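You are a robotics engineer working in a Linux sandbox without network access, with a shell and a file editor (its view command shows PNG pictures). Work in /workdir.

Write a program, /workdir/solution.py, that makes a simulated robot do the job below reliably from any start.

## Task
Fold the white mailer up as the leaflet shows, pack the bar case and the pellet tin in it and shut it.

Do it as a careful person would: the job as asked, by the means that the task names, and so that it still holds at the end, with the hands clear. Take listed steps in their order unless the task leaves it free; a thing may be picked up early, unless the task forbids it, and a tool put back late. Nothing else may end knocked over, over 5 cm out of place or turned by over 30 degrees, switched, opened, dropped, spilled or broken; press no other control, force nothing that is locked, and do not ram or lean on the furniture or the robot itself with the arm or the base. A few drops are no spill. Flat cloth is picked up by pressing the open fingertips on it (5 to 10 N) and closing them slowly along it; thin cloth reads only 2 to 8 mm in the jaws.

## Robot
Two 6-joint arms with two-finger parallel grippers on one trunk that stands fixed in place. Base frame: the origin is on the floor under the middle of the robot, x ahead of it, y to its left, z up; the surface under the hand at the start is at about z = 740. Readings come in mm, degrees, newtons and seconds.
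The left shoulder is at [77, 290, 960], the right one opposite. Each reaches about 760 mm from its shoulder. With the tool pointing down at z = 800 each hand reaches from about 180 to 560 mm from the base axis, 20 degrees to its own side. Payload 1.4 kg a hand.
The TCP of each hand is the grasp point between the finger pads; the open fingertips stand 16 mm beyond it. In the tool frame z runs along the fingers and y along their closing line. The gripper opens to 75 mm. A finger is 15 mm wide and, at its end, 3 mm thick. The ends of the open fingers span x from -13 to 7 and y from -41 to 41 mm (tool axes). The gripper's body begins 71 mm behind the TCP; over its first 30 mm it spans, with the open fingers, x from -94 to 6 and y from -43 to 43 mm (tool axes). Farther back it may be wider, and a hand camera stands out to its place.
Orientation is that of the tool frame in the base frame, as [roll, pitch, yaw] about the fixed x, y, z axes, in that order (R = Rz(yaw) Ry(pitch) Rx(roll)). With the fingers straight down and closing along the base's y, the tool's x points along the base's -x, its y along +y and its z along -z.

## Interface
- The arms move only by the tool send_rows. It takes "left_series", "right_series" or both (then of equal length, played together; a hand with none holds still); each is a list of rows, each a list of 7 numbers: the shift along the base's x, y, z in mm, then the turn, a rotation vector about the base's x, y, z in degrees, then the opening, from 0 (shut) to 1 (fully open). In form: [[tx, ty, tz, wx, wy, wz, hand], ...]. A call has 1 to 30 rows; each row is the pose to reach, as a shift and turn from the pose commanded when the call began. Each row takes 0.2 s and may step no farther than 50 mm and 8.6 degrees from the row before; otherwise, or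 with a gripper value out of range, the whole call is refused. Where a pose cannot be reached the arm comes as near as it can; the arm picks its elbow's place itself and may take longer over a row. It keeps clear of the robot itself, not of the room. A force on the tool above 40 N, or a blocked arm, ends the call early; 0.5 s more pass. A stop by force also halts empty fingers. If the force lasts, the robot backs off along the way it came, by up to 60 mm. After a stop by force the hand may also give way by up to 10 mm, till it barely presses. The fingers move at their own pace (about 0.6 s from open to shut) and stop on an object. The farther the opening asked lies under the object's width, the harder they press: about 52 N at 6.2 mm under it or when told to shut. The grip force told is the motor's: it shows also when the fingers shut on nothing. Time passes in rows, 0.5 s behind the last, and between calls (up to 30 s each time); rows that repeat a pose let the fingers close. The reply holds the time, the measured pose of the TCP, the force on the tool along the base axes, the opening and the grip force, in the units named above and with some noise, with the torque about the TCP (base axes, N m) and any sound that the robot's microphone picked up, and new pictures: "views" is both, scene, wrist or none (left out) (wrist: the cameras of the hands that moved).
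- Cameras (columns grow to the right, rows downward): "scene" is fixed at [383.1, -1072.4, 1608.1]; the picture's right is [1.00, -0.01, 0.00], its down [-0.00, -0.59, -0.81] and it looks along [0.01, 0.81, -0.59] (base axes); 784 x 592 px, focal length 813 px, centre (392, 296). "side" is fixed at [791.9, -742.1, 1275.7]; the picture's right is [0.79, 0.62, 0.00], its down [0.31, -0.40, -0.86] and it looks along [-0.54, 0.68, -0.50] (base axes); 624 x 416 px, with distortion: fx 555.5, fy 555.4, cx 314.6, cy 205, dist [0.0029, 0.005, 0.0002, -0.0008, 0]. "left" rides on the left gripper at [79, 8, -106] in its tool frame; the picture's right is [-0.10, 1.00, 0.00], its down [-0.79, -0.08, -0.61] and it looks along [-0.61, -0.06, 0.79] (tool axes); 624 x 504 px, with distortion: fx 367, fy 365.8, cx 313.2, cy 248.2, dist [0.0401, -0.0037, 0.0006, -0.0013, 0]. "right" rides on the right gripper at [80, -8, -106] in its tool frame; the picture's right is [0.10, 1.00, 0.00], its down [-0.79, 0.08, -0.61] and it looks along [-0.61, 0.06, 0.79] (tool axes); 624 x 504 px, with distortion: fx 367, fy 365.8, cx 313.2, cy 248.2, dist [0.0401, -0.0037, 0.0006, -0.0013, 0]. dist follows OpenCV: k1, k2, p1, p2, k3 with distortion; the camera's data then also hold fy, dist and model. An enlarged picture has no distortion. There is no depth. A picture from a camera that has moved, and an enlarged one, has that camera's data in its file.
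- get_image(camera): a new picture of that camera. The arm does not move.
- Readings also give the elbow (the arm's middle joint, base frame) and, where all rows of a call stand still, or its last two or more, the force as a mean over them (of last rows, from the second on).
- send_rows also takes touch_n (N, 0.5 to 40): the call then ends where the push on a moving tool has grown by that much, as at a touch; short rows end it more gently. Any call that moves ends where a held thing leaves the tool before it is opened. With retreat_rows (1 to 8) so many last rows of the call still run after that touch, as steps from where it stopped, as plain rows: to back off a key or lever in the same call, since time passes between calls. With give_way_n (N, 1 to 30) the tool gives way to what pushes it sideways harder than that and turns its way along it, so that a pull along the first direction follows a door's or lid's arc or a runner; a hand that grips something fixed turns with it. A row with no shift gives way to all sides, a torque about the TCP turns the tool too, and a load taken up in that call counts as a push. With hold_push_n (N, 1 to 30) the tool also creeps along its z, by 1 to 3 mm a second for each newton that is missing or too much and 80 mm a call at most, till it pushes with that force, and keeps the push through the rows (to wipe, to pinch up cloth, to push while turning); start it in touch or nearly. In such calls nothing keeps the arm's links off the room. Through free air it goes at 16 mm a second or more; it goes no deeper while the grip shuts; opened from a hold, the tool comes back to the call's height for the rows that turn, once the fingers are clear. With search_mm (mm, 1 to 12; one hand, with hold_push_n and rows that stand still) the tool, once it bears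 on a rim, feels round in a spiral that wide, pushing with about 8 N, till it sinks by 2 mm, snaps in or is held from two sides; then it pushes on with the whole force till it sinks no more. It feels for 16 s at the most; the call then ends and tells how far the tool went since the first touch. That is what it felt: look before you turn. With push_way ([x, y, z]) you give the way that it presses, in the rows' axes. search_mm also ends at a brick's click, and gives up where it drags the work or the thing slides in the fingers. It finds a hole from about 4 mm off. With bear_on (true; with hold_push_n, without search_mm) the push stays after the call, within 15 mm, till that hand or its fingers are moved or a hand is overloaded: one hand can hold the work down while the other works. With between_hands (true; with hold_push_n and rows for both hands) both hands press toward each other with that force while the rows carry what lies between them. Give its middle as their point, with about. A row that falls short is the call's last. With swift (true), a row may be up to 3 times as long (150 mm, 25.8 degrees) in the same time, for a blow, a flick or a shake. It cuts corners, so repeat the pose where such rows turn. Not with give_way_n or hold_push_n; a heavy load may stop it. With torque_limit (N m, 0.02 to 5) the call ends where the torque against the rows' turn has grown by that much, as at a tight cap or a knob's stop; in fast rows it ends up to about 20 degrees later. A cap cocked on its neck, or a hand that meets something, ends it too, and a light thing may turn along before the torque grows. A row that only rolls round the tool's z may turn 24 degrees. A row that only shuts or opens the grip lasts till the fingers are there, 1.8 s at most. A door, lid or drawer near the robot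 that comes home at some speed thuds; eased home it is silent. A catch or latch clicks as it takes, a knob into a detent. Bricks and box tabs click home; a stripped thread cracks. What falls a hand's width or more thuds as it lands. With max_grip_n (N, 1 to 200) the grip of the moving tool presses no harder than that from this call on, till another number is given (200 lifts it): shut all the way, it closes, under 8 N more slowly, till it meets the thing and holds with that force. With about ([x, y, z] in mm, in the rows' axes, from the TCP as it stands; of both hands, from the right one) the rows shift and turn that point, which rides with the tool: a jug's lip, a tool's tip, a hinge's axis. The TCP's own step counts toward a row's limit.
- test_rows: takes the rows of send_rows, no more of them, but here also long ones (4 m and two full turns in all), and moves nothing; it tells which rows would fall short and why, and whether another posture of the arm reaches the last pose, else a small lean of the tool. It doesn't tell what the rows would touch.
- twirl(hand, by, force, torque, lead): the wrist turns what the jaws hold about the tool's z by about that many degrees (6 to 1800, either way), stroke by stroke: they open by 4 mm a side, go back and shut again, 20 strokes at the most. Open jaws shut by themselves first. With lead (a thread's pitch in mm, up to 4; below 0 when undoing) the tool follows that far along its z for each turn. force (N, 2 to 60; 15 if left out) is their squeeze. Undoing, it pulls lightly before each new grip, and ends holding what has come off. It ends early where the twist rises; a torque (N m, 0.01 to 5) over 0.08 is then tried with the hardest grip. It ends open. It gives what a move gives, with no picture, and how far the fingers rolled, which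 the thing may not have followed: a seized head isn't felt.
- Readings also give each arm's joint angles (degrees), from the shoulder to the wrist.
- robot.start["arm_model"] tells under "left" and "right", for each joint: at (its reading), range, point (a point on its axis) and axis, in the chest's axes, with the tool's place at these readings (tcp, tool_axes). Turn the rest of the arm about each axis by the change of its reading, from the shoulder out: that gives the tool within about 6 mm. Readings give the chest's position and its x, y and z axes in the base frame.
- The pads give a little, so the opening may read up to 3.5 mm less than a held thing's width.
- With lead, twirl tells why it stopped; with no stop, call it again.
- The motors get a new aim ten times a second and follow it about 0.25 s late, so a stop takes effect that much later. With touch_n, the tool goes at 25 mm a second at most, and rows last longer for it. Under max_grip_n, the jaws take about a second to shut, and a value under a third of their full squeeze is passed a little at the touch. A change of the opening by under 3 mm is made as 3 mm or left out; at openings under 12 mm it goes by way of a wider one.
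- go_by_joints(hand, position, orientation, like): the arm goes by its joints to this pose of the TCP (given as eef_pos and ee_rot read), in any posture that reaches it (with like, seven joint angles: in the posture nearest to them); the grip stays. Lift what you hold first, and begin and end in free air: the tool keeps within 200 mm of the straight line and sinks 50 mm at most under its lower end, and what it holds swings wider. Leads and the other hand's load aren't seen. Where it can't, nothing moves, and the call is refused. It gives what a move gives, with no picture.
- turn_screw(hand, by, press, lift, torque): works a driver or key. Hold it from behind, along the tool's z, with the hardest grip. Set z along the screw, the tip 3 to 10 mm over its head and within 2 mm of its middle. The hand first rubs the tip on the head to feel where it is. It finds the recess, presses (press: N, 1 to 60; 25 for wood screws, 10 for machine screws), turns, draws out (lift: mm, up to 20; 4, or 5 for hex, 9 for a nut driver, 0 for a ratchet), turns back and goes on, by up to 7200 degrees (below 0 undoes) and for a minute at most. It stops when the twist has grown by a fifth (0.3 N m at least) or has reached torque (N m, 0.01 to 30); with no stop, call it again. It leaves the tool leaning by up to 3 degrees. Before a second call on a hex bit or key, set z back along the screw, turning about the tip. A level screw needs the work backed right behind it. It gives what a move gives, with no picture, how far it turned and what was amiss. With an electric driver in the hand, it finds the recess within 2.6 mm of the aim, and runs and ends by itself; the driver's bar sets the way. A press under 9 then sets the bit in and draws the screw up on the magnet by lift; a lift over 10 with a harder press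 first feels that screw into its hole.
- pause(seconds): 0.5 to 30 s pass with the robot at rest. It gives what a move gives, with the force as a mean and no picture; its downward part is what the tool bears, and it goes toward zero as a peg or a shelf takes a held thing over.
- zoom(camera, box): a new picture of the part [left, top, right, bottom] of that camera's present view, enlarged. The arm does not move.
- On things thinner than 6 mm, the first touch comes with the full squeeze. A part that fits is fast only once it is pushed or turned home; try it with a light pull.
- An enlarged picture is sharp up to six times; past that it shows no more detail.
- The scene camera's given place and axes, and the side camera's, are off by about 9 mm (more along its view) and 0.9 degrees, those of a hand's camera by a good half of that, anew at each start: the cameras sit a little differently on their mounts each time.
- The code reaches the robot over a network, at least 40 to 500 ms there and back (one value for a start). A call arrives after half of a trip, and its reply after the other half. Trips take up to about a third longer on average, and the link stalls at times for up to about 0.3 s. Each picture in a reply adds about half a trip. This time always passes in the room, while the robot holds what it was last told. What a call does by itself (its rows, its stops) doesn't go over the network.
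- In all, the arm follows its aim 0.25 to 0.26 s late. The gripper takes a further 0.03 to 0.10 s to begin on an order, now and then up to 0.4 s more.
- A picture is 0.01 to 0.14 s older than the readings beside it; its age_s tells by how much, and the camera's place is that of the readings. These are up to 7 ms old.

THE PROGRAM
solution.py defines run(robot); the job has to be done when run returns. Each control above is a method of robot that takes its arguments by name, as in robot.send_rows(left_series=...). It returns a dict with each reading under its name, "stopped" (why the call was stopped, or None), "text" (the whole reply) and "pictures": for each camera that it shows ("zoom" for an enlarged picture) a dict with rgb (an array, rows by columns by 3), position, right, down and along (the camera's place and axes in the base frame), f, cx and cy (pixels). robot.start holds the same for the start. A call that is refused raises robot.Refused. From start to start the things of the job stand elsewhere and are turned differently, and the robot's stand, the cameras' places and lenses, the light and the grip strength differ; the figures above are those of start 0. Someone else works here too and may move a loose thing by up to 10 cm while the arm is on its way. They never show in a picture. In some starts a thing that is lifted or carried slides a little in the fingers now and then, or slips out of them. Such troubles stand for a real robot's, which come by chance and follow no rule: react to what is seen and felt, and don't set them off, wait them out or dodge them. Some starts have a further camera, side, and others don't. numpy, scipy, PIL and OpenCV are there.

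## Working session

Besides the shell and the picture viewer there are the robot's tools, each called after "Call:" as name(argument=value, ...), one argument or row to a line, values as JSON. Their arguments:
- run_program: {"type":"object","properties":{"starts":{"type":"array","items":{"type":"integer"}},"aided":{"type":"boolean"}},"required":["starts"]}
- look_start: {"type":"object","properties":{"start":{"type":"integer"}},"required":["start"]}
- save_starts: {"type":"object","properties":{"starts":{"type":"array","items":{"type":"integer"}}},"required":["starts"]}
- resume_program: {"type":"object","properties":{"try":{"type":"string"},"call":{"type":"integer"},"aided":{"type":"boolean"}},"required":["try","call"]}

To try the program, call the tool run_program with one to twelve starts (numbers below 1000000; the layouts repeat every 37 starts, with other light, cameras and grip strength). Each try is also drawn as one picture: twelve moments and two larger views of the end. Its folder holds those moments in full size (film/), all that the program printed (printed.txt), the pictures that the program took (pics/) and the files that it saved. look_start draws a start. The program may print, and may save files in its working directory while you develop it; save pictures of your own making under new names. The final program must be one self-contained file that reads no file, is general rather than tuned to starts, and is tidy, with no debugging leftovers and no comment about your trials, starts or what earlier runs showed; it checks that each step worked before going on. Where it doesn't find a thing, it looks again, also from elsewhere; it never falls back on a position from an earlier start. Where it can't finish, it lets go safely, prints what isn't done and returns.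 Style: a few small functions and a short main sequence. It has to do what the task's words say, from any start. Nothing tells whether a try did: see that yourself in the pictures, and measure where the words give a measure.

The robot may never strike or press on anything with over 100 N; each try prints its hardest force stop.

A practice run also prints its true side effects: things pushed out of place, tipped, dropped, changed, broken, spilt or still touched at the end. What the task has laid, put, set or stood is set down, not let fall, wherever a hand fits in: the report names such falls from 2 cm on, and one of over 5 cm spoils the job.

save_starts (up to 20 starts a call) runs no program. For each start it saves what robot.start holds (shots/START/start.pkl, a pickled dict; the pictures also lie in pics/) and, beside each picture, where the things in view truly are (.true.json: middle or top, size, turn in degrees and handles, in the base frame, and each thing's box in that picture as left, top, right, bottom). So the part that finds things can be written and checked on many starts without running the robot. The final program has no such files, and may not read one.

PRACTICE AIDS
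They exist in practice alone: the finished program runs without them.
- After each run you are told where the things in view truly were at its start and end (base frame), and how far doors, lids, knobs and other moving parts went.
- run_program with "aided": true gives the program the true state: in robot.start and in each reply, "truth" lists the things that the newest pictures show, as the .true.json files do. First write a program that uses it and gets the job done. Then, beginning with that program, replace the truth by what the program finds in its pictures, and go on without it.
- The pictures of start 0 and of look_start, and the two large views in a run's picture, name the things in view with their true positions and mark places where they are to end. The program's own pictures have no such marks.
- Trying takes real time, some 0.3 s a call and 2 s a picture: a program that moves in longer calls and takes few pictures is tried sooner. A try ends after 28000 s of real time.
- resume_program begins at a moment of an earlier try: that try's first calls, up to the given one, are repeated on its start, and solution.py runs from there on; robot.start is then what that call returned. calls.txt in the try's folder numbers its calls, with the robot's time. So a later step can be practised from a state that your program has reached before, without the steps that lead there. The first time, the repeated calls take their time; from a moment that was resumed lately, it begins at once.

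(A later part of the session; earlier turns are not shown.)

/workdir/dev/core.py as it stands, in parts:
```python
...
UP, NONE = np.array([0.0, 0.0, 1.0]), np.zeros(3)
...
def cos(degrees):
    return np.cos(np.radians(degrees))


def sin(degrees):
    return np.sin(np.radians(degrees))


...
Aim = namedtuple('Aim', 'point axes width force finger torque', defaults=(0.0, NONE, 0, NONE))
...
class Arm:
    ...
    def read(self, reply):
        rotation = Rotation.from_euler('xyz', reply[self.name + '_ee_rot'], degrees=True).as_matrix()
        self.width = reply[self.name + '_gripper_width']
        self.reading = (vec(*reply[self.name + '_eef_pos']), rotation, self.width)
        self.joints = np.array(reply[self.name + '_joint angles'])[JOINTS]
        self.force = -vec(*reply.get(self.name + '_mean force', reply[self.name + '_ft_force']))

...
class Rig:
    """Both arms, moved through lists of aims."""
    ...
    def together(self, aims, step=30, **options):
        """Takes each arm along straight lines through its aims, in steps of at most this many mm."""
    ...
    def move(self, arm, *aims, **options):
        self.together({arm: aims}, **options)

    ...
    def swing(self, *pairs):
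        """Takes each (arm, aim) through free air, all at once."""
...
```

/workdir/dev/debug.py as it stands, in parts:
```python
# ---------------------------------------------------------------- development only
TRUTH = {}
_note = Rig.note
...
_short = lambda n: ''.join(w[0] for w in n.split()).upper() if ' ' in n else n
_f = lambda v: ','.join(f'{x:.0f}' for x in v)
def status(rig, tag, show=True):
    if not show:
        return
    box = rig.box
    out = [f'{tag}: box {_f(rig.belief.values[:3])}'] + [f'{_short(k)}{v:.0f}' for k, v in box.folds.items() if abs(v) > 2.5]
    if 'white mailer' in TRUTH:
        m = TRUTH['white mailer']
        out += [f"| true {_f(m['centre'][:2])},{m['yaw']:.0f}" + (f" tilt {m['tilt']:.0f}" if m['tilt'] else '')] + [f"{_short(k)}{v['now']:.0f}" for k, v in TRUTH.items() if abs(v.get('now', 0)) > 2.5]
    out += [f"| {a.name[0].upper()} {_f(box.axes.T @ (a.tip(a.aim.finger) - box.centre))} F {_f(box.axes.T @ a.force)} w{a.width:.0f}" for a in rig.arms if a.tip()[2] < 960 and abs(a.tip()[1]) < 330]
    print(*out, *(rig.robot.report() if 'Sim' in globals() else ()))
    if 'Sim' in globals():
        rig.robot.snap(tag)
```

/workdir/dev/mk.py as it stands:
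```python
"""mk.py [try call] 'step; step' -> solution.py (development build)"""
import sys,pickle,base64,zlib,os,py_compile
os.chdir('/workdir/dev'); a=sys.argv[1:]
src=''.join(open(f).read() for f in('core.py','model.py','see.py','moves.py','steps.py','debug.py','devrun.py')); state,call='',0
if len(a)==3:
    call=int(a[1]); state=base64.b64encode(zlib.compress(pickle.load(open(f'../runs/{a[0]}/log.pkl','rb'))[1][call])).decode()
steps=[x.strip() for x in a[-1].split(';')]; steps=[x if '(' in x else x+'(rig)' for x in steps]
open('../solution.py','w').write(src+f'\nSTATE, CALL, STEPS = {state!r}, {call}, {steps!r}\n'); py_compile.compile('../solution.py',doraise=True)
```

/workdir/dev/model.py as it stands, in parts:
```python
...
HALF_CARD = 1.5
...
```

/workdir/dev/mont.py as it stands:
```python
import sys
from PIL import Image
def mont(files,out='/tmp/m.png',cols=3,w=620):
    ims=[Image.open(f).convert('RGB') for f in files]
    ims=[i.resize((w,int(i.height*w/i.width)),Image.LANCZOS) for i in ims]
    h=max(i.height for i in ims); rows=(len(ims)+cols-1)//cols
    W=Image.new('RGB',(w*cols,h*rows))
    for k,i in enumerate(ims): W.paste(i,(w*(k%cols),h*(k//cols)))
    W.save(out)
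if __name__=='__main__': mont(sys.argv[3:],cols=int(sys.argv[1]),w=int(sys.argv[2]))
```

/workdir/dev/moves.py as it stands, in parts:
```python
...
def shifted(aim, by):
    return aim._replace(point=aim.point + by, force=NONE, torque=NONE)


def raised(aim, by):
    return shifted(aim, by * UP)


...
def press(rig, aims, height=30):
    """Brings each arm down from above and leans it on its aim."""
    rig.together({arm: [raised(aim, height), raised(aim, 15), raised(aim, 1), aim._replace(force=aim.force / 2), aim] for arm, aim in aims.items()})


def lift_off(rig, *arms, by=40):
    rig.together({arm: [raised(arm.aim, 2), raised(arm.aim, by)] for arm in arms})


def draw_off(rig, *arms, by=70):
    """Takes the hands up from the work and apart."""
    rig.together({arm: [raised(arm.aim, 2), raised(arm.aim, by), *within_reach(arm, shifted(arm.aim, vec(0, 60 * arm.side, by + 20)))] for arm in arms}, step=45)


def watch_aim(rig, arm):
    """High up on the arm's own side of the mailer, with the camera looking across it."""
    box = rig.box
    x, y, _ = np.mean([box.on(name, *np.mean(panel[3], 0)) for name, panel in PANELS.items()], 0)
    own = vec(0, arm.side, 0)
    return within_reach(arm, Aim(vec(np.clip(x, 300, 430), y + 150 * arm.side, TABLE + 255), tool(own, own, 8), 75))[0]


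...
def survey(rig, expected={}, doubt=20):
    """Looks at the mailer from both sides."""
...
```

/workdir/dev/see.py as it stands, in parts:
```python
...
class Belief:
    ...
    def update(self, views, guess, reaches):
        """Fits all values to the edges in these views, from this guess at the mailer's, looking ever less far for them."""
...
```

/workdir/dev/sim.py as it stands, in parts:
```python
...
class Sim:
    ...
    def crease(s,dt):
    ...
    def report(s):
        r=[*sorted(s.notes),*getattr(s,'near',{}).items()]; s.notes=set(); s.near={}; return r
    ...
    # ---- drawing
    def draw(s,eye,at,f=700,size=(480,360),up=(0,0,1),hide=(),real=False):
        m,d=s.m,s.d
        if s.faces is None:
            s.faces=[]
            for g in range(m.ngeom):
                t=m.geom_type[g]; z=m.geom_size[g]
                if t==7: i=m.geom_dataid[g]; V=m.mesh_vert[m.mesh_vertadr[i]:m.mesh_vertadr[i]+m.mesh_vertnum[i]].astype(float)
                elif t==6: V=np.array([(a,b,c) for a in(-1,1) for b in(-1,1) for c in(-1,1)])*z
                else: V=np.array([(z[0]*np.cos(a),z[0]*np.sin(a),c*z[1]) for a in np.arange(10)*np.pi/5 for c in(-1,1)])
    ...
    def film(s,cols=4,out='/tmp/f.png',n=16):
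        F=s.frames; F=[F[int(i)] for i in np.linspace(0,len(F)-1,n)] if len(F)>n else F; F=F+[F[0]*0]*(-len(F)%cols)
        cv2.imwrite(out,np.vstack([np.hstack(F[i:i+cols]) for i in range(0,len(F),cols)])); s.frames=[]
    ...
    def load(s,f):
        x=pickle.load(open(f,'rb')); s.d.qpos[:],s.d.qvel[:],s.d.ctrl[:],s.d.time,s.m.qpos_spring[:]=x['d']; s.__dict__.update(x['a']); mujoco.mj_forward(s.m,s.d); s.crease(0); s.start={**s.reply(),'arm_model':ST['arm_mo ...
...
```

```bash
cd /workdir/dev; export OMP_NUM_THREADS=1; cat > steps.py <<'EOF'


# ---------------------------------------------------------------- folding

class Crease:
    """A crease through point; out is the way that its flap lies before folding, toward the way that it folds."""

    def __init__(self, point, out, toward=UP):
        self.point, self.out, self.toward = point, out, toward
        self.axis = np.cross(out, toward)

    def along(self, angle):
        return cos(angle) * self.out + sin(angle) * self.toward

    def at(self, angle, radius):
        return self.point + radius * self.along(angle)

    def hand(self, angle):
        """Tool axes with the fingers along the flap at this angle, pointing at the crease, and the camera toward the robot."""
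        x, z = -np.sign(self.axis[0]) * self.axis, -self.along(angle)
        return np.column_stack([x, np.cross(z, x), z])

    @property
    def outer_finger(self):
        return 1 if self.hand(90)[:, 1] @ self.out > 0 else -1

    def push(self, angle, radius, axes, force, width=0, finger=0):
        """A fingertip on the flap's outer face, pushing square to it."""
        normal = self.along(angle + 90)
        return Aim(self.at(angle, radius) - 3 * normal, axes, width, force * normal, finger)


def hands_for(rig, crease):
    """The hand on the flap's side, which works it, and the other one, which holds."""
    return rig.arms if crease.out[1] > 0 else rig.arms[::-1]


def carry_edge(rig, arm, crease, length, thrust, lift, top):
    """Nothing fits under a flat flap: a finger, set down by its edge, pushes against it and takes it up by friction."""
    height = arm.tip(arm.aim.finger)[2] - crease.point[2]
    edge = lambda angle, force: arm.aim._replace(point=crease.at(angle, length) + height * UP, force=force)
    rig.move(arm, edge(0, -crease.out - 3 * UP), edge(0, -thrust * crease.out - 3 * UP), step=10)
    status(rig, 'pushed')
    arc = lambda a: edge(a, -thrust * crease.along(a) + lift * min(1, a / 15) * crease.along(a + 90))
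    rig.move(arm, *map(arc, np.linspace(0, top, 7)[1:]), step=12)
    status(rig, 'carried')
    rig.move(arm, edge(top, NONE), shifted(edge(top, NONE), 20 * crease.along(top)), step=20)


def sweep_over(rig, arm, crease, extra):
    """Pushes a wall over till it lies on the base, so that it springs back to upright."""
    hand = lambda a: crease.hand(np.interp(a, (50, 110, 170), (32, 48, 62)))
    for angles in range(20, 71, 10), range(80, 121, 10), range(130, 151, 10), (160, 170, 175):
        rig.move(arm, *[crease.push(a, 47, hand(a), np.interp(a, (90, 120, 150, 175), (4.6, 4.6 + extra, 6 + extra, 10 + extra))) for a in angles], step=12)
        status(rig, 'swept')
    rig.move(arm, *[crease.push(a, 47, hand(a), max(0, 3 * (a - 90) / 80)) for a in (165, 140, 120, 100, 80, 60)], step=20)


def crack_lid(rig):
    box = rig.box
    lid = Crease(box.at(0, 115, HALF_CARD), box.y)
    worker, holder = hands_for(rig, lid)
    aims = {worker: Aim(box.at(0, 286), lid.hand(73), 75, -3 * UP, lid.outer_finger), holder: Aim(box.at(0, 20, 3), lid.hand(115), 0, -22 * UP)}
    rig.swing(*[(arm, raised(aim, 50)) for arm, aim in aims.items()])
    press(rig, aims)
    carry_edge(rig, worker, lid, 160, 9, 1.4, 52)
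    lift_off(rig, holder, by=60)
    status(rig, 'gap')


def fold_front(rig):
    box = rig.box
    front = Crease(box.at(35 * np.sign(box.x[0]), -54, HALF_CARD), -box.y)
    worker, holder = hands_for(rig, front)
    tip, before = Aim(box.at(0, 165, 3), front.hand(95), 0, -5 * UP), Aim(front.at(2, 85), front.hand(32))
    rig.move(holder, raised(holder.aim, 20))
    rig.swing((worker, raised(before, 50)), (holder, raised(tip, 90)))
    press(rig, {holder: tip, worker: before}, 50)
    status(rig, 'tipped')
    rig.move(worker, before._replace(point=front.at(4, 42)), step=15)
    hold = Aim(box.at(0, 22, 3), front.hand(122), 0, -22 * UP)
    rig.move(holder, raised(tip, 2), raised(tip, 70), raised(hold, 60))
    status(rig, 'dropped')
    press(rig, {holder: hold})
    status(rig, 'held')
    sweep_over(rig, worker, front, 0)
    draw_off(rig, holder, worker)
    status(rig, 'front free')


def fold_back(rig):
    box = rig.box
    back = Crease(box.at(0, 54, HALF_CARD), box.y)
    worker, holder = hands_for(rig, back)
    hold, before = Aim(box.at(0, -20, 3), back.hand(113), 0, -22 * UP), Aim(box.at(0, 300, 6), back.hand(32))
    rig.swing((worker, raised(before, 70)), (holder, raised(hold, 90)))
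    press(rig, {holder: hold, worker: before})
    for y, lift in (200, 1), (135, 2), (102, 2):
        rig.move(worker, Aim(box.at(0, y, 6), before.axes, 0, lift * UP - lift * box.y), step=20)
        status(rig, 'under')
    sweep_over(rig, worker, back, 3)
    lift_off(rig, holder, by=100)
    status(rig, 'back free')
EOF
cat > t1.py <<'EOF'
import sys,time
from sim import *
exec(''.join(open(f).read() for f in('core.py','model.py','see.py','moves.py','steps.py','debug.py')))
b=eval(sys.argv[1]); s=Sim(box=b,case=(380,480,100),tin=(380,-480),edge=b[0]-160,err=0.05,seed=1); s.views=[((-520,0,200),(0,30,60))]; rig=Rig(s); rig.belief.values[:3]=b
try:
    rig.swing(*[(a,watch_aim(rig,a)) for a in rig.arms]); crack_lid(rig); fold_front(rig); fold_back(rig)
finally: s.film(4,n=20)
EOF
python3 t1.py 390,-40,0 | cut -c1-230
```

```text
pushed: box 390,-40,0 | true 390,-40,0 | L -1,276,1 F 1,-11,-5 w75 | R -1,18,4 F -1,1,-26 w0
carried: box 390,-40,0 | true 390,-40,0 lid51 TF4 | L -1,215,127 F 1,-8,-5 w75 | R -1,18,4 F -1,1,-26 w0
gap: box 390,-40,0 | true 390,-40,0 lid19 | L 1,227,143 F 1,1,2 w75 | R 3,21,67 F 1,2,0 w0
tipped: box 390,-40,0 | true 390,-36,0 tilt 16 lid16 | L -2,164,3 F -1,1,-7 w0 | R 35,-140,4 F 3,-1,-1 w0
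dropped: box 390,-40,0 | true 390,-40,0 tilt 5 lid19 | L -1,21,62 F -2,1,-1 w0 | R 35,-95,4 F -4,2,2 w0
held: box 390,-40,0 | true 390,-40,0 FW16 lid19 | L -2,21,4 F -0,-0,-26 w0 | R 34,-97,2 F -3,1,1 w0
swept: box 390,-40,0 | true 390,-40,0 FW70 lid19 | L -2,21,4 F -0,-0,-25 w0 | R 34,-73,43 F -4,6,3 w0
swept: box 390,-40,0 | true 390,-40,0 FW118 lid19 | L -2,21,4 F -1,-0,-25 w0 | R 34,-35,41 F 5,6,-2 w0
swept: box 390,-40,0 | true 390,-40,0 FW143 lid19 RFE-8 LFE-8 | L -2,21,4 F -1,-0,-25 w0 | R 34,-20,29 F 5,7,-8 w0
swept: box 390,-40,0 | true 390,-40,0 FW174 lid19 RFE-44 LFE-44 | L -2,21,4 F -1,-0,-25 w0 | R 34,-11,8 F 5,4,-12 w0
front free: box 390,-40,0 | true 390,-40,0 FW94 lid19 RFE-32 LFE-32 | L 2,85,93 F -4,0,0 w0 | R 37,-143,132 F 5,-1,0 w0
under: box 390,-40,0 | true 390,-41,0 FW81 lid24 RFE-32 LFE-32 | L -1,195,12 F -4,-2,2 w0 | R -1,-19,4 F -1,-0,-26 w0 left finger-1 2 x tuck flap right finger-1 2 x front wall1
under: box 390,-40,0 | true 392,-50,-2 FW84 BW4 lid65 TF-83 RFE-32 LFE-32 | L 8,130,27 F -2,-4,-3 w0 | R 1,-29,4 F -0,3,-28 w0 left finger-1 2 x tuck flap left rail x tuck flap right finger-1 2 x front wall1
under: box 390,-40,0 | true 392,-50,-2 FW84 BW3 lid78 TF-103 RFE-32 LFE-32 | L 7,110,19 F -1,-12,-4 w0 | R 1,-29,4 F -0,3,-28 w0 left rail x tuck flap right finger-1 2 x front wall1
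swept: box 390,-40,0 | true 392,-50,-2 FW84 BW68 lid55 TF-81 RFE-32 LFE-32 | L 6,60,72 F 1,-4,-2 w0 | R 1,-29,4 F -0,3,-28 w0 left rail x tuck flap right finger-1 2 x front wall1
swept: box 390,-40,0 | true 392,-50,-2 FW83 BW110 lid19 TF-81 RFE-32 LFE-32 | L 5,15,72 F 4,-9,-9 w0 | R 1,-29,4 F -0,3,-27 w0 right finger-1 2 x front wall1 right rail x lid right rail x right lid wing
swept: box 390,-40,0 | true 392,-50,-2 FW83 BW139 lid-34 TF-81 RFE-32 RBE-4 LFE-32 LBE-4 | L 4,3,39 F 3,-6,-10 w0 | R 1,-29,4 F -0,3,-27 w0 right finger-1 2 x front wall1 right rail x lid right rail x right lid wing
swept: box 390,-40,0 | true 392,-50,-2 FW83 BW173 lid-81 TF-69 RFE-32 RBE-43 LFE-32 LBE-43 | L 4,-7,10 F 0,1,-11 w0 | R 1,-29,4 F -0,3,-27 w0 left body x tuck flap left rail x tuck flap right finger-1 2 x front wall1 right rail x 
back free: box 390,-40,0 | true 393,-37,-1 tilt 9 FW92 BW97 lid-59 TF-79 RFE-32 RBE-31 LFE-32 LBE-31 | L -3,82,35 F -2,0,1 w0 | R 3,-20,106 F 1,1,0 w0 left body x tuck flap left rail x tuck flap right finger-1 2 x front wall1 righ
```

```bash
cd /workdir/dev; export OMP_NUM_THREADS=1; python3 - <<'EOF'
s=open('steps.py').read()
a=s.index("    hold, before = Aim(box.at(0, -20, 3)")
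s=s[:a]+'''    lid = Crease(box.at(0, 115, HALF_CARD), box.y)
    hold, before = Aim(box.at(0, -19, 3), back.hand(106), 0, -20 * UP), Aim(lid.at(2, 180), lid.hand(32))
    rig.swing((worker, raised(before, 70)), (holder, raised(hold, 90)))
    press(rig, {holder: hold, worker: before})
    rig.move(worker, *[lid.push(a, r, before.axes, a / 70) for a, r in ((4, 140), (25, 130), (50, 120), (72, 110))], step=25)
    status(rig, 'lid up')
    rig.move(worker, *[lid.push(a, r, before.axes, 1.5) for a, r in ((72, 60), (70, 25))], back.push(10, 58, before.axes, 2), step=20)
    status(rig, 'under')
    sweep_over(rig, worker, back, 3)
    rig.together({worker: [shifted(worker.aim, 60 * box.y - 25 * UP), Aim(box.at(0, 290, 15), before.axes)], holder: [raised(hold, 2), raised(hold, 110)]})
    status(rig, 'back free')
'''
s=s.replace("0, -22 * UP)","0, -20 * UP)")
open('steps.py','w').write(s)
s=open('debug.py').read()
s=s.replace("print(*out, *(rig.robot.report() if 'Sim' in globals() else ()))","print(*out[QUIET:], *(rig.robot.report() if 'Sim' in globals() else ()))").replace("TRUTH = {}","TRUTH, QUIET = {}, 0")
s=s.replace("""    out = [f'{tag}: box {_f(rig.belief.values[:3])}'] + [f'{_short(k)}{v:.0f}' for k, v in box.folds.items() if abs(v) > 2.5]
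""","""    out = [f'{tag}:']
    if not np.array_equal(rig.belief.values[:19].round(), SEEN[0]):
        SEEN[0] = rig.belief.values[:19].round()
        out += [f'box {_f(rig.belief.values[:3])}'] + [f'{_short(k)}{v:.0f}' for k, v in box.folds.items() if abs(v) > 2.5] + ['|']
""").replace("TRUTH, QUIET = {}, 0","TRUTH, SEEN, LAST = {}, [None], {}").replace("out[QUIET:]","out")
a=s.index("        out += [f\"| true"); b=s.index("    print(")
s=s[:a]+'''        now = {'at': f"{_f(m['centre'][:2])},{m['yaw']:.0f}", 'tilt': f"{m['tilt']:.0f}", **{_short(k): f"{round(v['now'])}" for k, v in TRUTH.items() if 'now' in v}}
        out += [k + v for k, v in now.items() if v != LAST.get(k, '0') and (k == 'at' or abs(float(v) - float(LAST.get(k, 0))) > 1.5) and not LAST.update({k: v})]
    for a in rig.arms:
        tip = box.axes.T @ (a.tip(a.aim.finger) - box.centre)
        if abs(tip - LAST.get(a.name, 0)).max() > 1.5 and np.linalg.norm(tip) < 290:
            LAST[a.name] = tip
            out += [f"| {a.name[0].upper()} {_f(tip)} e {_f(box.axes.T @ (a.tip(a.aim.finger) - a.aim.point))} F {_f(box.axes.T @ a.force)}" + f" w{a.width:.0f}" * (0.5 < a.width < 74)]
'''+s[b:]
open('debug.py','w').write(s)
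EOF
python3 t1.py 390,-40,0 | cut -c1-230 | tail -9
```

```text
swept: FW174 RFE-44 LFE-44 | R 34,-13,8 e -1,-5,-1 F 5,5,-13
front free: at390,-40,0 FW94 RFE-32 LFE-32 | L 2,85,93 e 2,3,0 F -4,0,0 | R 37,-143,132 e 2,-2,1 F 5,-1,0
lid up: at390,-41,0 BW9 lid60 | L 0,152,106 e 0,1,1 F -3,-3,-0 | R -3,-17,3 e -3,2,0 F -0,-1,-24 right finger-1 2 x front wall1
under: lid49 | L 0,117,9 e 0,5,0 F -0,-6,-1 left rail x lid right finger-1 2 x front wall1
swept: BW76 lid30 | L 2,68,50 e 2,-5,6 F 1,-4,2 left rail x lid right finger-1 2 x front wall1
swept: FW92 BW121 lid-18 | L 2,29,46 e 2,-4,2 F 3,-8,-4 right finger-1 2 x front wall1 right j5 x tuck flap
swept: BW143 lid-50 RBE-8 LBE-8 | L 2,14,33 e 2,-1,5 F 3,-9,-11 right finger-1 2 x front wall1 right j5 x tuck flap right rail x lid
swept: BW174 lid-89 RBE-44 LBE-44 | L 2,4,9 e 2,-4,1 F 4,-3,-14 right finger-1 2 x front wall1 right rail x lid ('hands', (11, 55.4, 'left rail', 'right rail'))
back free: BW90 lid-71 RBE-32 LBE-32 | R 1,-17,116 e 1,2,3 F 2,1,1 left rail x lid left rail x tuck flap right finger-1 2 x front wall1 right rail x lid ('hands', (11, 56.0, 'left rail', 'right rail'))
```

View /tmp/f.png

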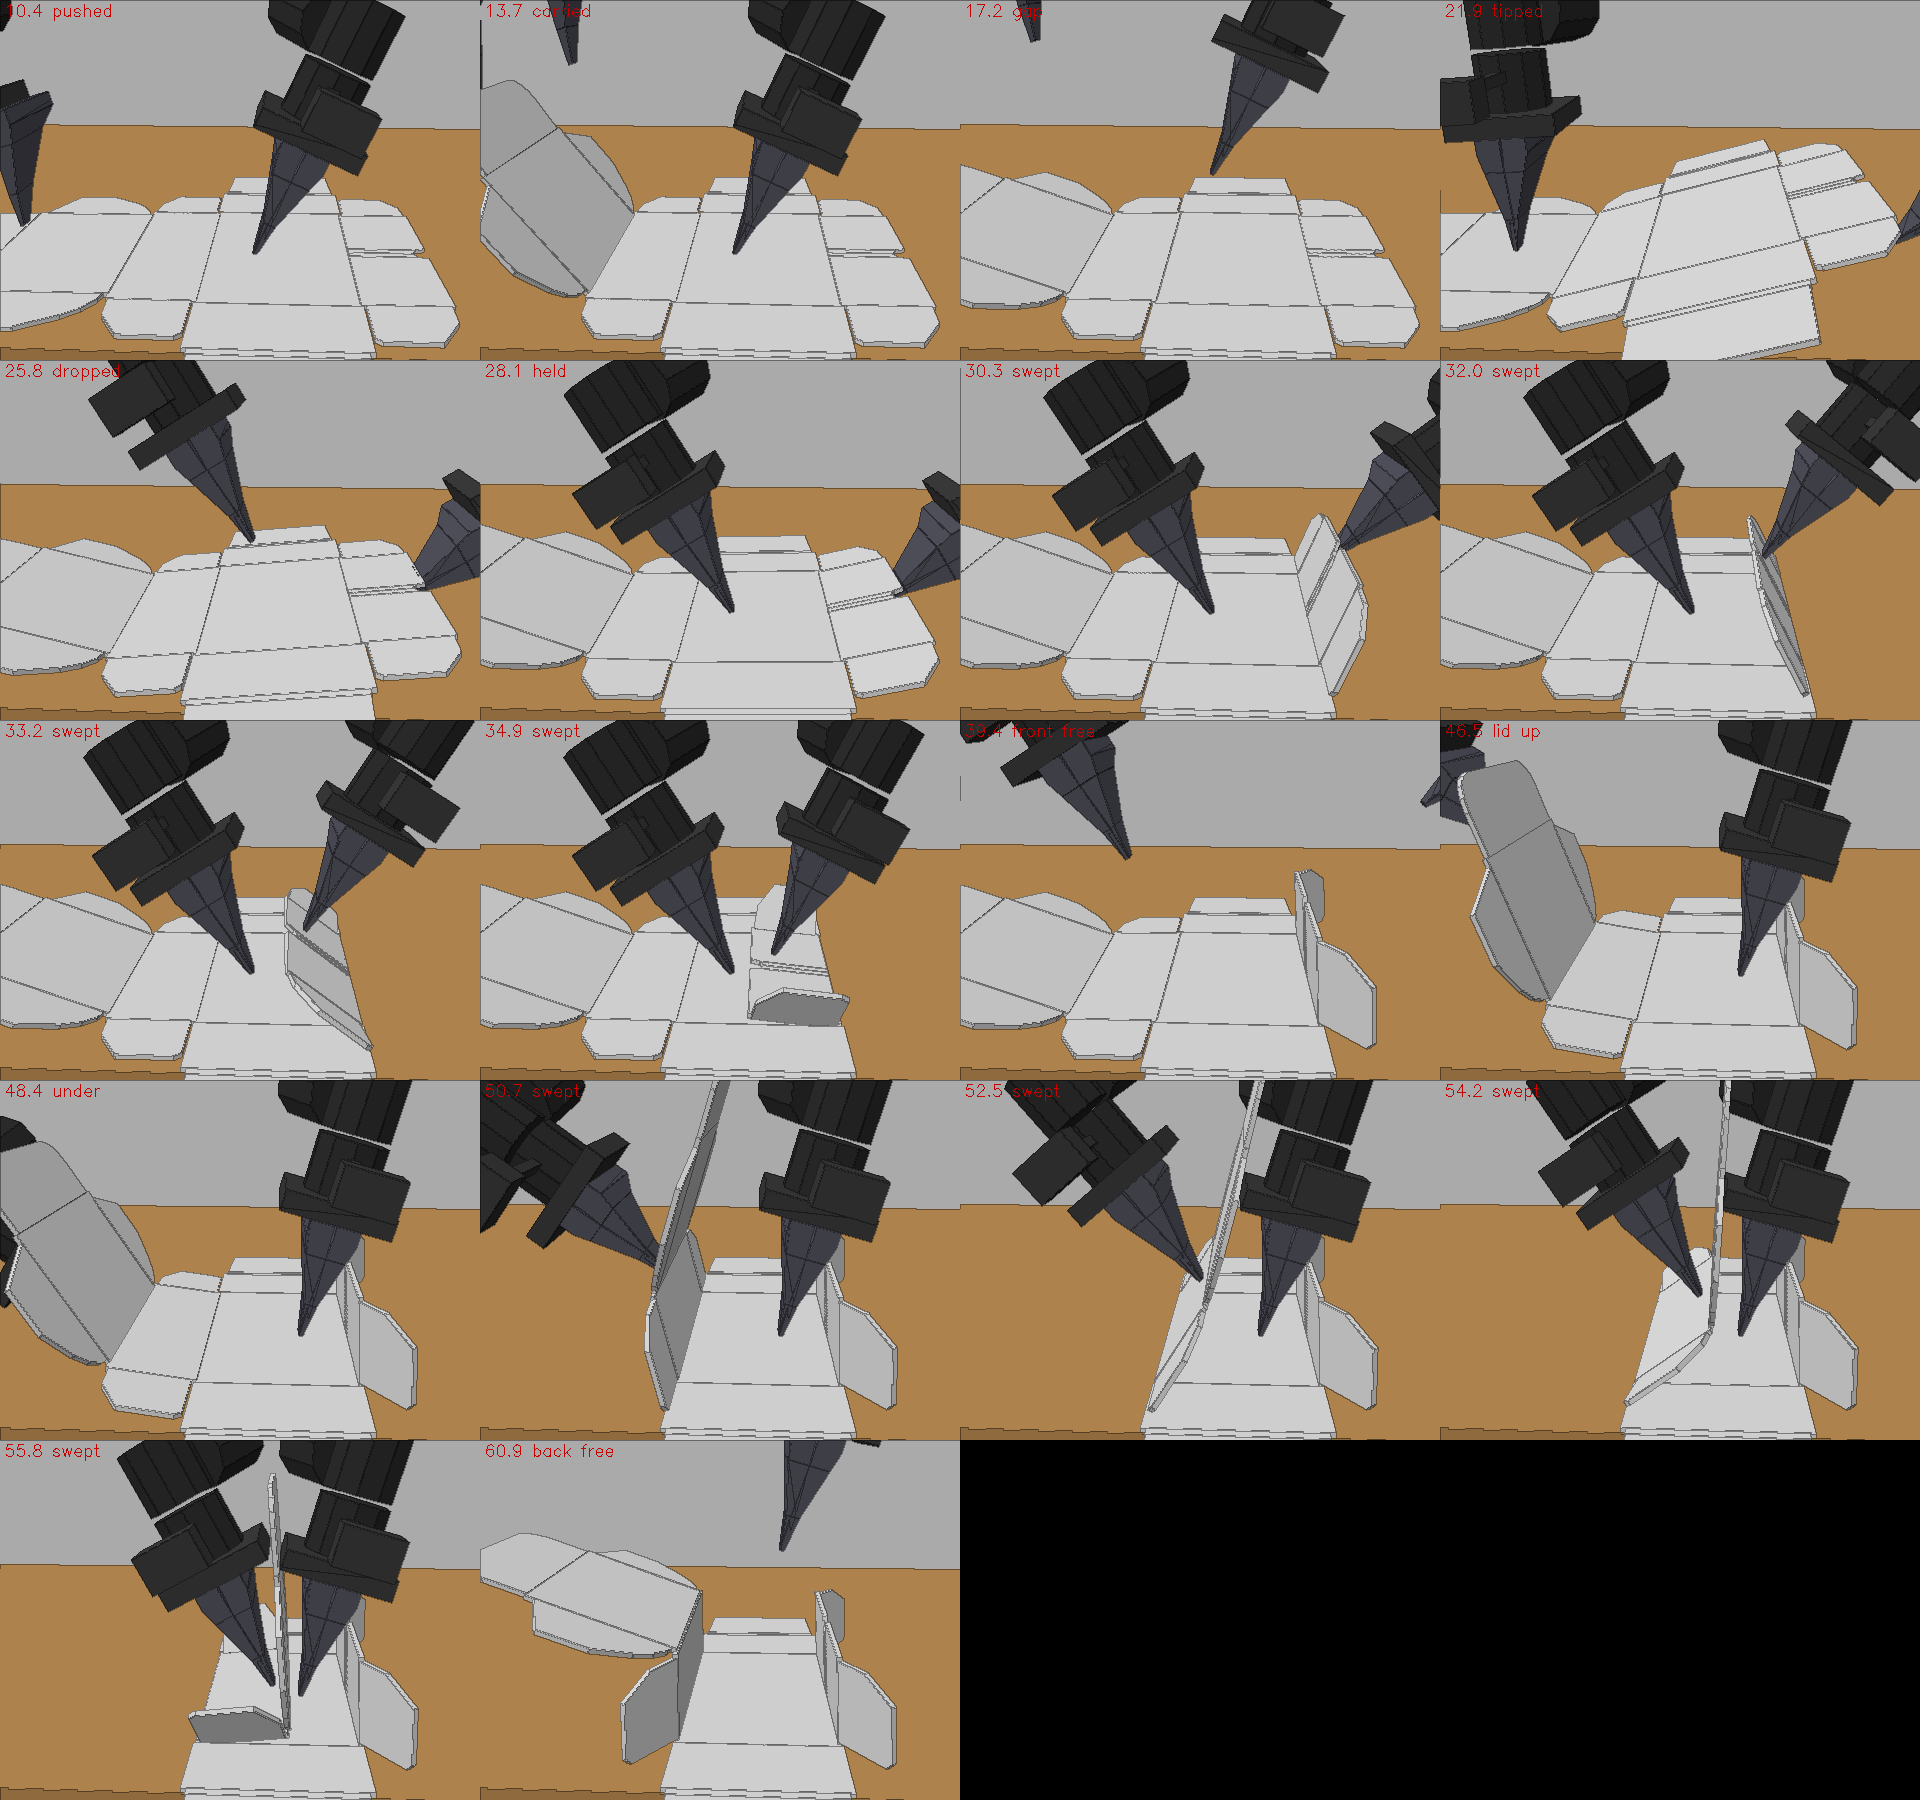

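```bash
cd /workdir/dev; python3 - <<'EOF'
s=open('steps.py').read()
s=s.replace("(32, 48, 62)","(32, 44, 52)")
s=s.replace("""    status(rig, 'back free')
""","""    rig.move(worker, raised(worker.aim, 150), step=45)
    status(rig, 'back free')
    survey(rig, {'back wall': 88, 'lid': -30})
    status(rig, 'seen')
""")
s=s.replace("""    status(rig, 'front free')
""","""    status(rig, 'front free')
    survey(rig, {'front wall': 88, 'lid': 15})
    status(rig, 'seen')
""")
open('steps.py','w').write(s)
s=open('sim.py').read()
s=s.replace("f=700,size=(480,360)","f=520,size=(360,270)")
open('sim.py','w').write(s)
EOF
python3 mk.py 019_start25 54 'crack_lid; fold_front; fold_back'
```

```text
(no output)
```

Call:
resume_program(
  try="019_start25",
  call=54,
  aided=true,
)

```text
start 25: the program ran to its end; ended at 175 s after 35 calls; force stops 0; side effects: none; picture: runs/020_start25/film.png
truly, at the start (base frame, mm): white mailer middle [407.0, -8.0, 741.0], turned -83.0 degrees; bar case middle [676.0, 225.0, 748.0], turned 100.0 degrees; white mailer inside top [411.0, -7.0, 743.0], turned -83.0 degrees; pellet tin middle [322.0, -237.0, 748.0], turned -14.0 degrees; white mailer right front ear middle [339.0, -135.0, 741.0], turned to -0.0 degrees (shut 90.0, open 0.0); white mailer front wall middle [324.0, -18.0, 741.0], turned to 0.0 degrees (shut 90.0, open 0.0); white mailer right outer wall middle [423.0, -136.0, 741.0], turned to -0.0 degrees (shut 90.0, open 0.0); white mailer right wall top middle [427.0, -169.0, 741.0], turned to 0.0 degrees (shut 90.0, open 0.0); white mailer right inner wall middle [431.0, -202.0, 741.0], turned to 0.0 degrees (shut 90.0, open 0.0); white mailer right back ear middle [504.0, -116.0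, 741.0], turned to 0.0 degrees (shut 90.0, open 0.0); white mailer back wall middle [492.0, 2.0, 741.0], turned to -0.0 degrees (shut 90.0, open 0.0); white mailer left front ear middle [311.0, 100.0, 741.0], turned to -0.0 degrees (shut 90.0, open 0.0); white mailer left outer wall middle [392.0, 120.0, 741.0], turned to -0.0 degrees (shut 90.0, open 0.0); white mailer right lid wing middle [587.0, -96.0, 741.0], turned to 0.0 degrees (shut 90.0, open 0.0); white mailer left wall top middle [388.0, 154.0, 741.0], turned to 0.0 degrees (shut 90.0, open 0.0); white mailer left back ear middle [476.0, 120.0, 741.0], turned to 0.0 degrees (shut 90.0, open 0.0)
truly, at the end (base frame, mm): white mailer middle [394.0, -39.0, 741.0], turned 0.0 degrees; bar case middle [387.0, 473.0, 748.0], turned 137.0 degrees; white mailer inside top [394.0, -35.0, 743.0], turned 0.0 degrees; pellet tin middle [388.0, -483.0, 748.0], turned -57.0 degrees; white mailer tuck flap middle [395.0, 95.0, 915.0], turned to -1.3 degrees (shut 90.0, open 0.0); white mailer lid middle [394.0, 56.0, 846.0], turned to -14.3 degrees (shut 90.0, open 0.0); white mailer left lid wing middle [285.0, 57.0, 847.0], turned to 0.0 degrees (shut 90.0, open 0.0); white mailer right lid wing middle [504.0, 56.0, 847.0], turned to 0.0 degrees (shut 90.0, open 0.0); white mailer front wall middle [394.0, -99.0, 771.0], turned to 78.0 degrees (shut 90.0, open 0.0); white mailer left front ear middle [275.0, -101.0, 769.0], turned to -6.3 degrees (shut 90.0, open 0.0); white mailer right front ear middle [512.0, -102.0, 769.0], turned to -6.3 degrees (shut 90.0, open 0.0); white mailer back wall middle [394.0, 23.0, 771.0], turned to 75.4 degrees (shut 90.0, open 0.0); white mailer left back ear middle [276.0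, 27.0, 769.0], turned to -10.2 degrees (shut 90.0, open 0.0); white mailer right back ear middle [513.0, 26.0, 769.0], turned to -10.2 degrees (shut 90.0, open 0.0); white mailer left outer wall middle [265.0, -38.0, 742.0], turned to 0.0 degrees (shut 90.0, open 0.0); white mailer right outer wall middle [523.0, -39.0, 741.0], turned to -0.0 degrees (shut 90.0, open 0.0)
truly, parts that move: white mailer right front ear turns from 90 (shut) to 0 (open) degrees: -0 at the start, -17.6 to 0.1 on the way, -6.3 at the end; white mailer front wall turns from 90 (shut) to 0 (open) degrees: 0 at the start, 0 to 143.4 on the way, 78 at the end; white mailer right outer wall turns from 90 (shut) to 0 (open) degrees: -0 at the start, -0.1 to 0.6 on the way, -0 at the end; white mailer right wall top turns from 90 (shut) to 0 (open) degrees: 0 at the start, 0 to 0 on the way, 0 at the end; white mailer right inner wall turns from 90 (shut) to 0 (open) degrees: 0 at the start, 0 to 0 on the way, 0 at the end; white mailer right back ear turns from 90 (shut) to 0 (open) degrees: 0 at the start, -21.4 to 0 on the way, -10.2 at the end; white mailer back wall turns from 90 (shut) to 0 (open) degrees: -0 at the start, -0.3 to 145.1 on the way, 75.4 at the end; white mailer left front ear turns from 90 (shut) to 0 (open) degrees: -0 at the start, -17.6 to -0 on the way, -6.3 at the end
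pushed: box 386,-38,359 | at392,-40,-1 | L -1,269,1 e -1,-6,0 F 1,-8,-5 | R -3,18,0 e -3,-2,-3 F -1,1,-23
carried: TF8 lid48 | L -1,213,123 e -1,-1,-3 F 0,-6,-5
gap: TF1 lid16 | L -1,227,142 e -1,1,0 F -0,-0,0 | R -0,22,64 e -0,2,1 F -0,-0,1
== 60 crack_lid(rig)
tipped: at393,-37,-1 tilt13 lid14 | L -3,165,3 e -3,0,0 F 1,-0,-6 | R 36,-140,7 e 1,-1,2 F 1,0,-0
dropped: at393,-36,0 tilt4 | L -2,24,61 e -2,2,-2 F 1,-2,0 | R 34,-96,6 e -1,0,1 F 1,1,-0
held: tilt0 FW11 | L -4,24,1 e -4,2,-2 F 1,-1,-23 | R 34,-98,2 e -1,-2,-2 F 1,-0,3
swept: FW56 | R 33,-73,39 e -2,-1,-6 F 0,3,3
swept: FW105 | R 35,-37,38 e 0,-4,-5 F -0,5,-2
swept: FW136 RFE-2 LFE-2 | R 34,-21,26 e -1,-6,-2 F -0,6,-6
swept: FW143 RFE-18 LFE-18 | R 35,-19,20 e 0,-12,12 F 3,7,-17
front free: FW78 RFE-6 LFE-6 | L -3,84,92 e -2,2,-1 F -1,1,-0 | R 37,-137,133 e 1,3,2 F 1,-1,0
seen: box 388,-34,360 FW82 lid15 | | R -1,-110,255 e 0,1,0 F 0,-0,-0
== 75 fold_front(rig)
lid up: BW12 lid54 | L 0,154,108 e 0,3,3 F -1,-3,-1 | R -2,-20,0 e -2,-1,-3 F -0,-0,-22
under: at394,-37,0 BW4 lid52 | L 2,116,11 e 2,5,2 F 1,-4,-2
swept: at394,-39,0 BW70 lid31 | L 3,69,59 e 3,-4,14 F 0,-4,-1 | R -2,-22,1 e -2,-3,-2 F 0,0,-22
swept: TF-1 BW117 lid-9 | L 2,21,56 e 2,-12,12 F 0,-4,-4
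swept: BW136 lid-35 RBE-3 LBE-3 | L 2,5,43 e 2,-10,15 F 1,-5,-10
swept: BW145 lid-50 RBE-21 LBE-21 | L 2,1,33 e 2,-7,24 F 2,-4,-21
back free: BW75 lid-14 RBE-10 LBE-10 | R -1,-17,112 e -1,2,-1 F 0,-1,0
met 296/689: | R -1,-102,256 e -0,1,1 F -0,-0,-0
met 296/689:
FAILED the mailer was lost from sight
```

```bash
cd /workdir/dev; python3 - <<'EOF'
import pickle,glob
mx={}
for f in sorted(glob.glob('../runs/*/log.pkl')):
    L=pickle.load(open(f,'rb')); L=L[0] if isinstance(L,tuple) else L
    for e in L:
        for x in e[2].get('truth') or []:
            if 'now' in x and x['now']>mx.get(x['name'],(0,))[0]: mx[x['name']]=(x['now'],f[8:11])
print({k[13:]:v for k,v in mx.items() if v[0]>20})
L=pickle.load(open('../runs/020_start25/log.pkl','rb'))[0]
print([x for x in L[-1][2]['truth'] if 'front wall' in x['name']])
EOF
ls ../runs/020_start25/pics | grep png; tail -4 ../runs/020_start25/calls.txt | cut -c1-150; python3 mont.py 2 620 $(ls ../runs/020_start25/pics/*.png | tail -2)
```

```text
{'right inner wall': (154.1, '010'), 'right wall top': (25.9, '010'), 'right back ear': (23.4, '009'), 'back wall': (145.1, '020'), 'lid': (141.9, '016'), 'front wall': (143.4, '020')}
[{'name': 'white mailer front wall', 'centre': [394.0, -99.0, 771.0], 'moves': 'turns', 'axis': [-1.0, 0.01, 0.0], 'pivot': [394.0, -93.0, 741.0], 'now': 78.0, 'shut_open': [90.0, 0.0]}]
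071_right.png
097_left.png
098_right.png
114_left.png
115_right.png
86 170.2 s send_rows
87 173.9 s send_rows
88 174.2 s get_image
89 174.6 s get_image
```

View /tmp/m.png

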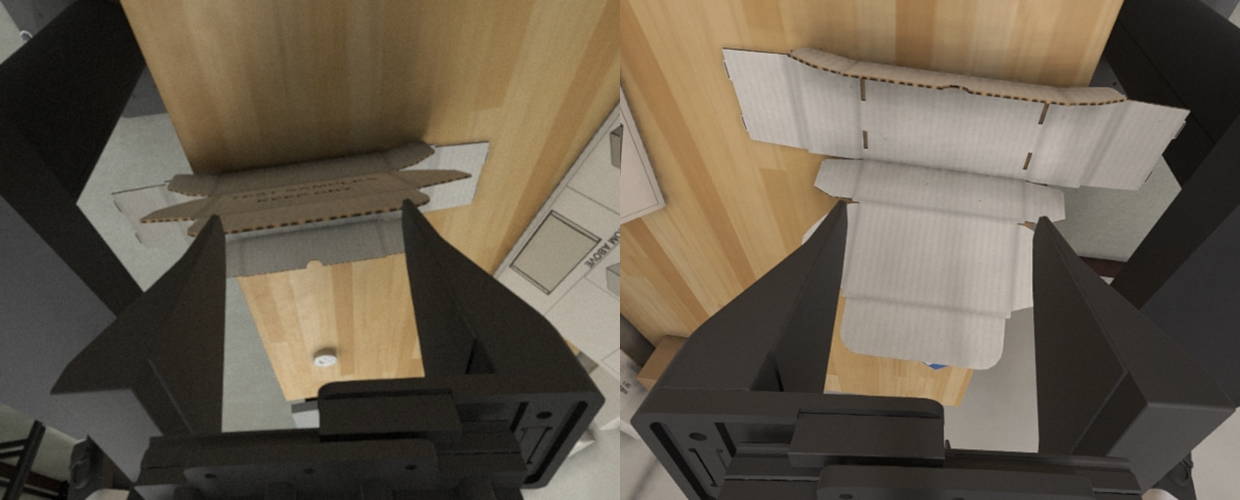

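```bash
cd /workdir/dev; python3 - <<'EOF'
import cv2,numpy as np
a=cv2.imread('../runs/020_start25/pics/114_left.png'); b=cv2.imread('../runs/020_start25/pics/115_right.png')
A=cv2.resize(a[125:290,90:510],None,fx=3,fy=3,interpolation=cv2.INTER_CUBIC); B=cv2.resize(b[35:135,120:540],None,fx=3,fy=3,interpolation=cv2.INTER_CUBIC)
cv2.imwrite('/tmp/m.png',np.vstack([A,B]))
for n,im,p in(('lid out',a,(300,200)),('wall out',a,(300,172)),('front in',a,(300,255)),('table shadow',a,(300,130)),('table',a,(330,300)),('flat',a,(465,170)),('front out',b,(300,76)),('base',b,(330,130)),('table',b,(300,50))): print(n,im[p[1]-2:p[1]+3,p[0]-2:p[0]+3].mean((0,1))[::-1].round())
EOF
```

```text
lid out [90. 79. 61.]
wall out [66. 59. 48.]
front in [104. 101.  91.]
table shadow [73. 61. 41.]
table [183. 159. 121.]
flat [169. 166. 154.]
front out [135. 119. 101.]
base [178. 171. 162.]
table [120.  90.  58.]
```

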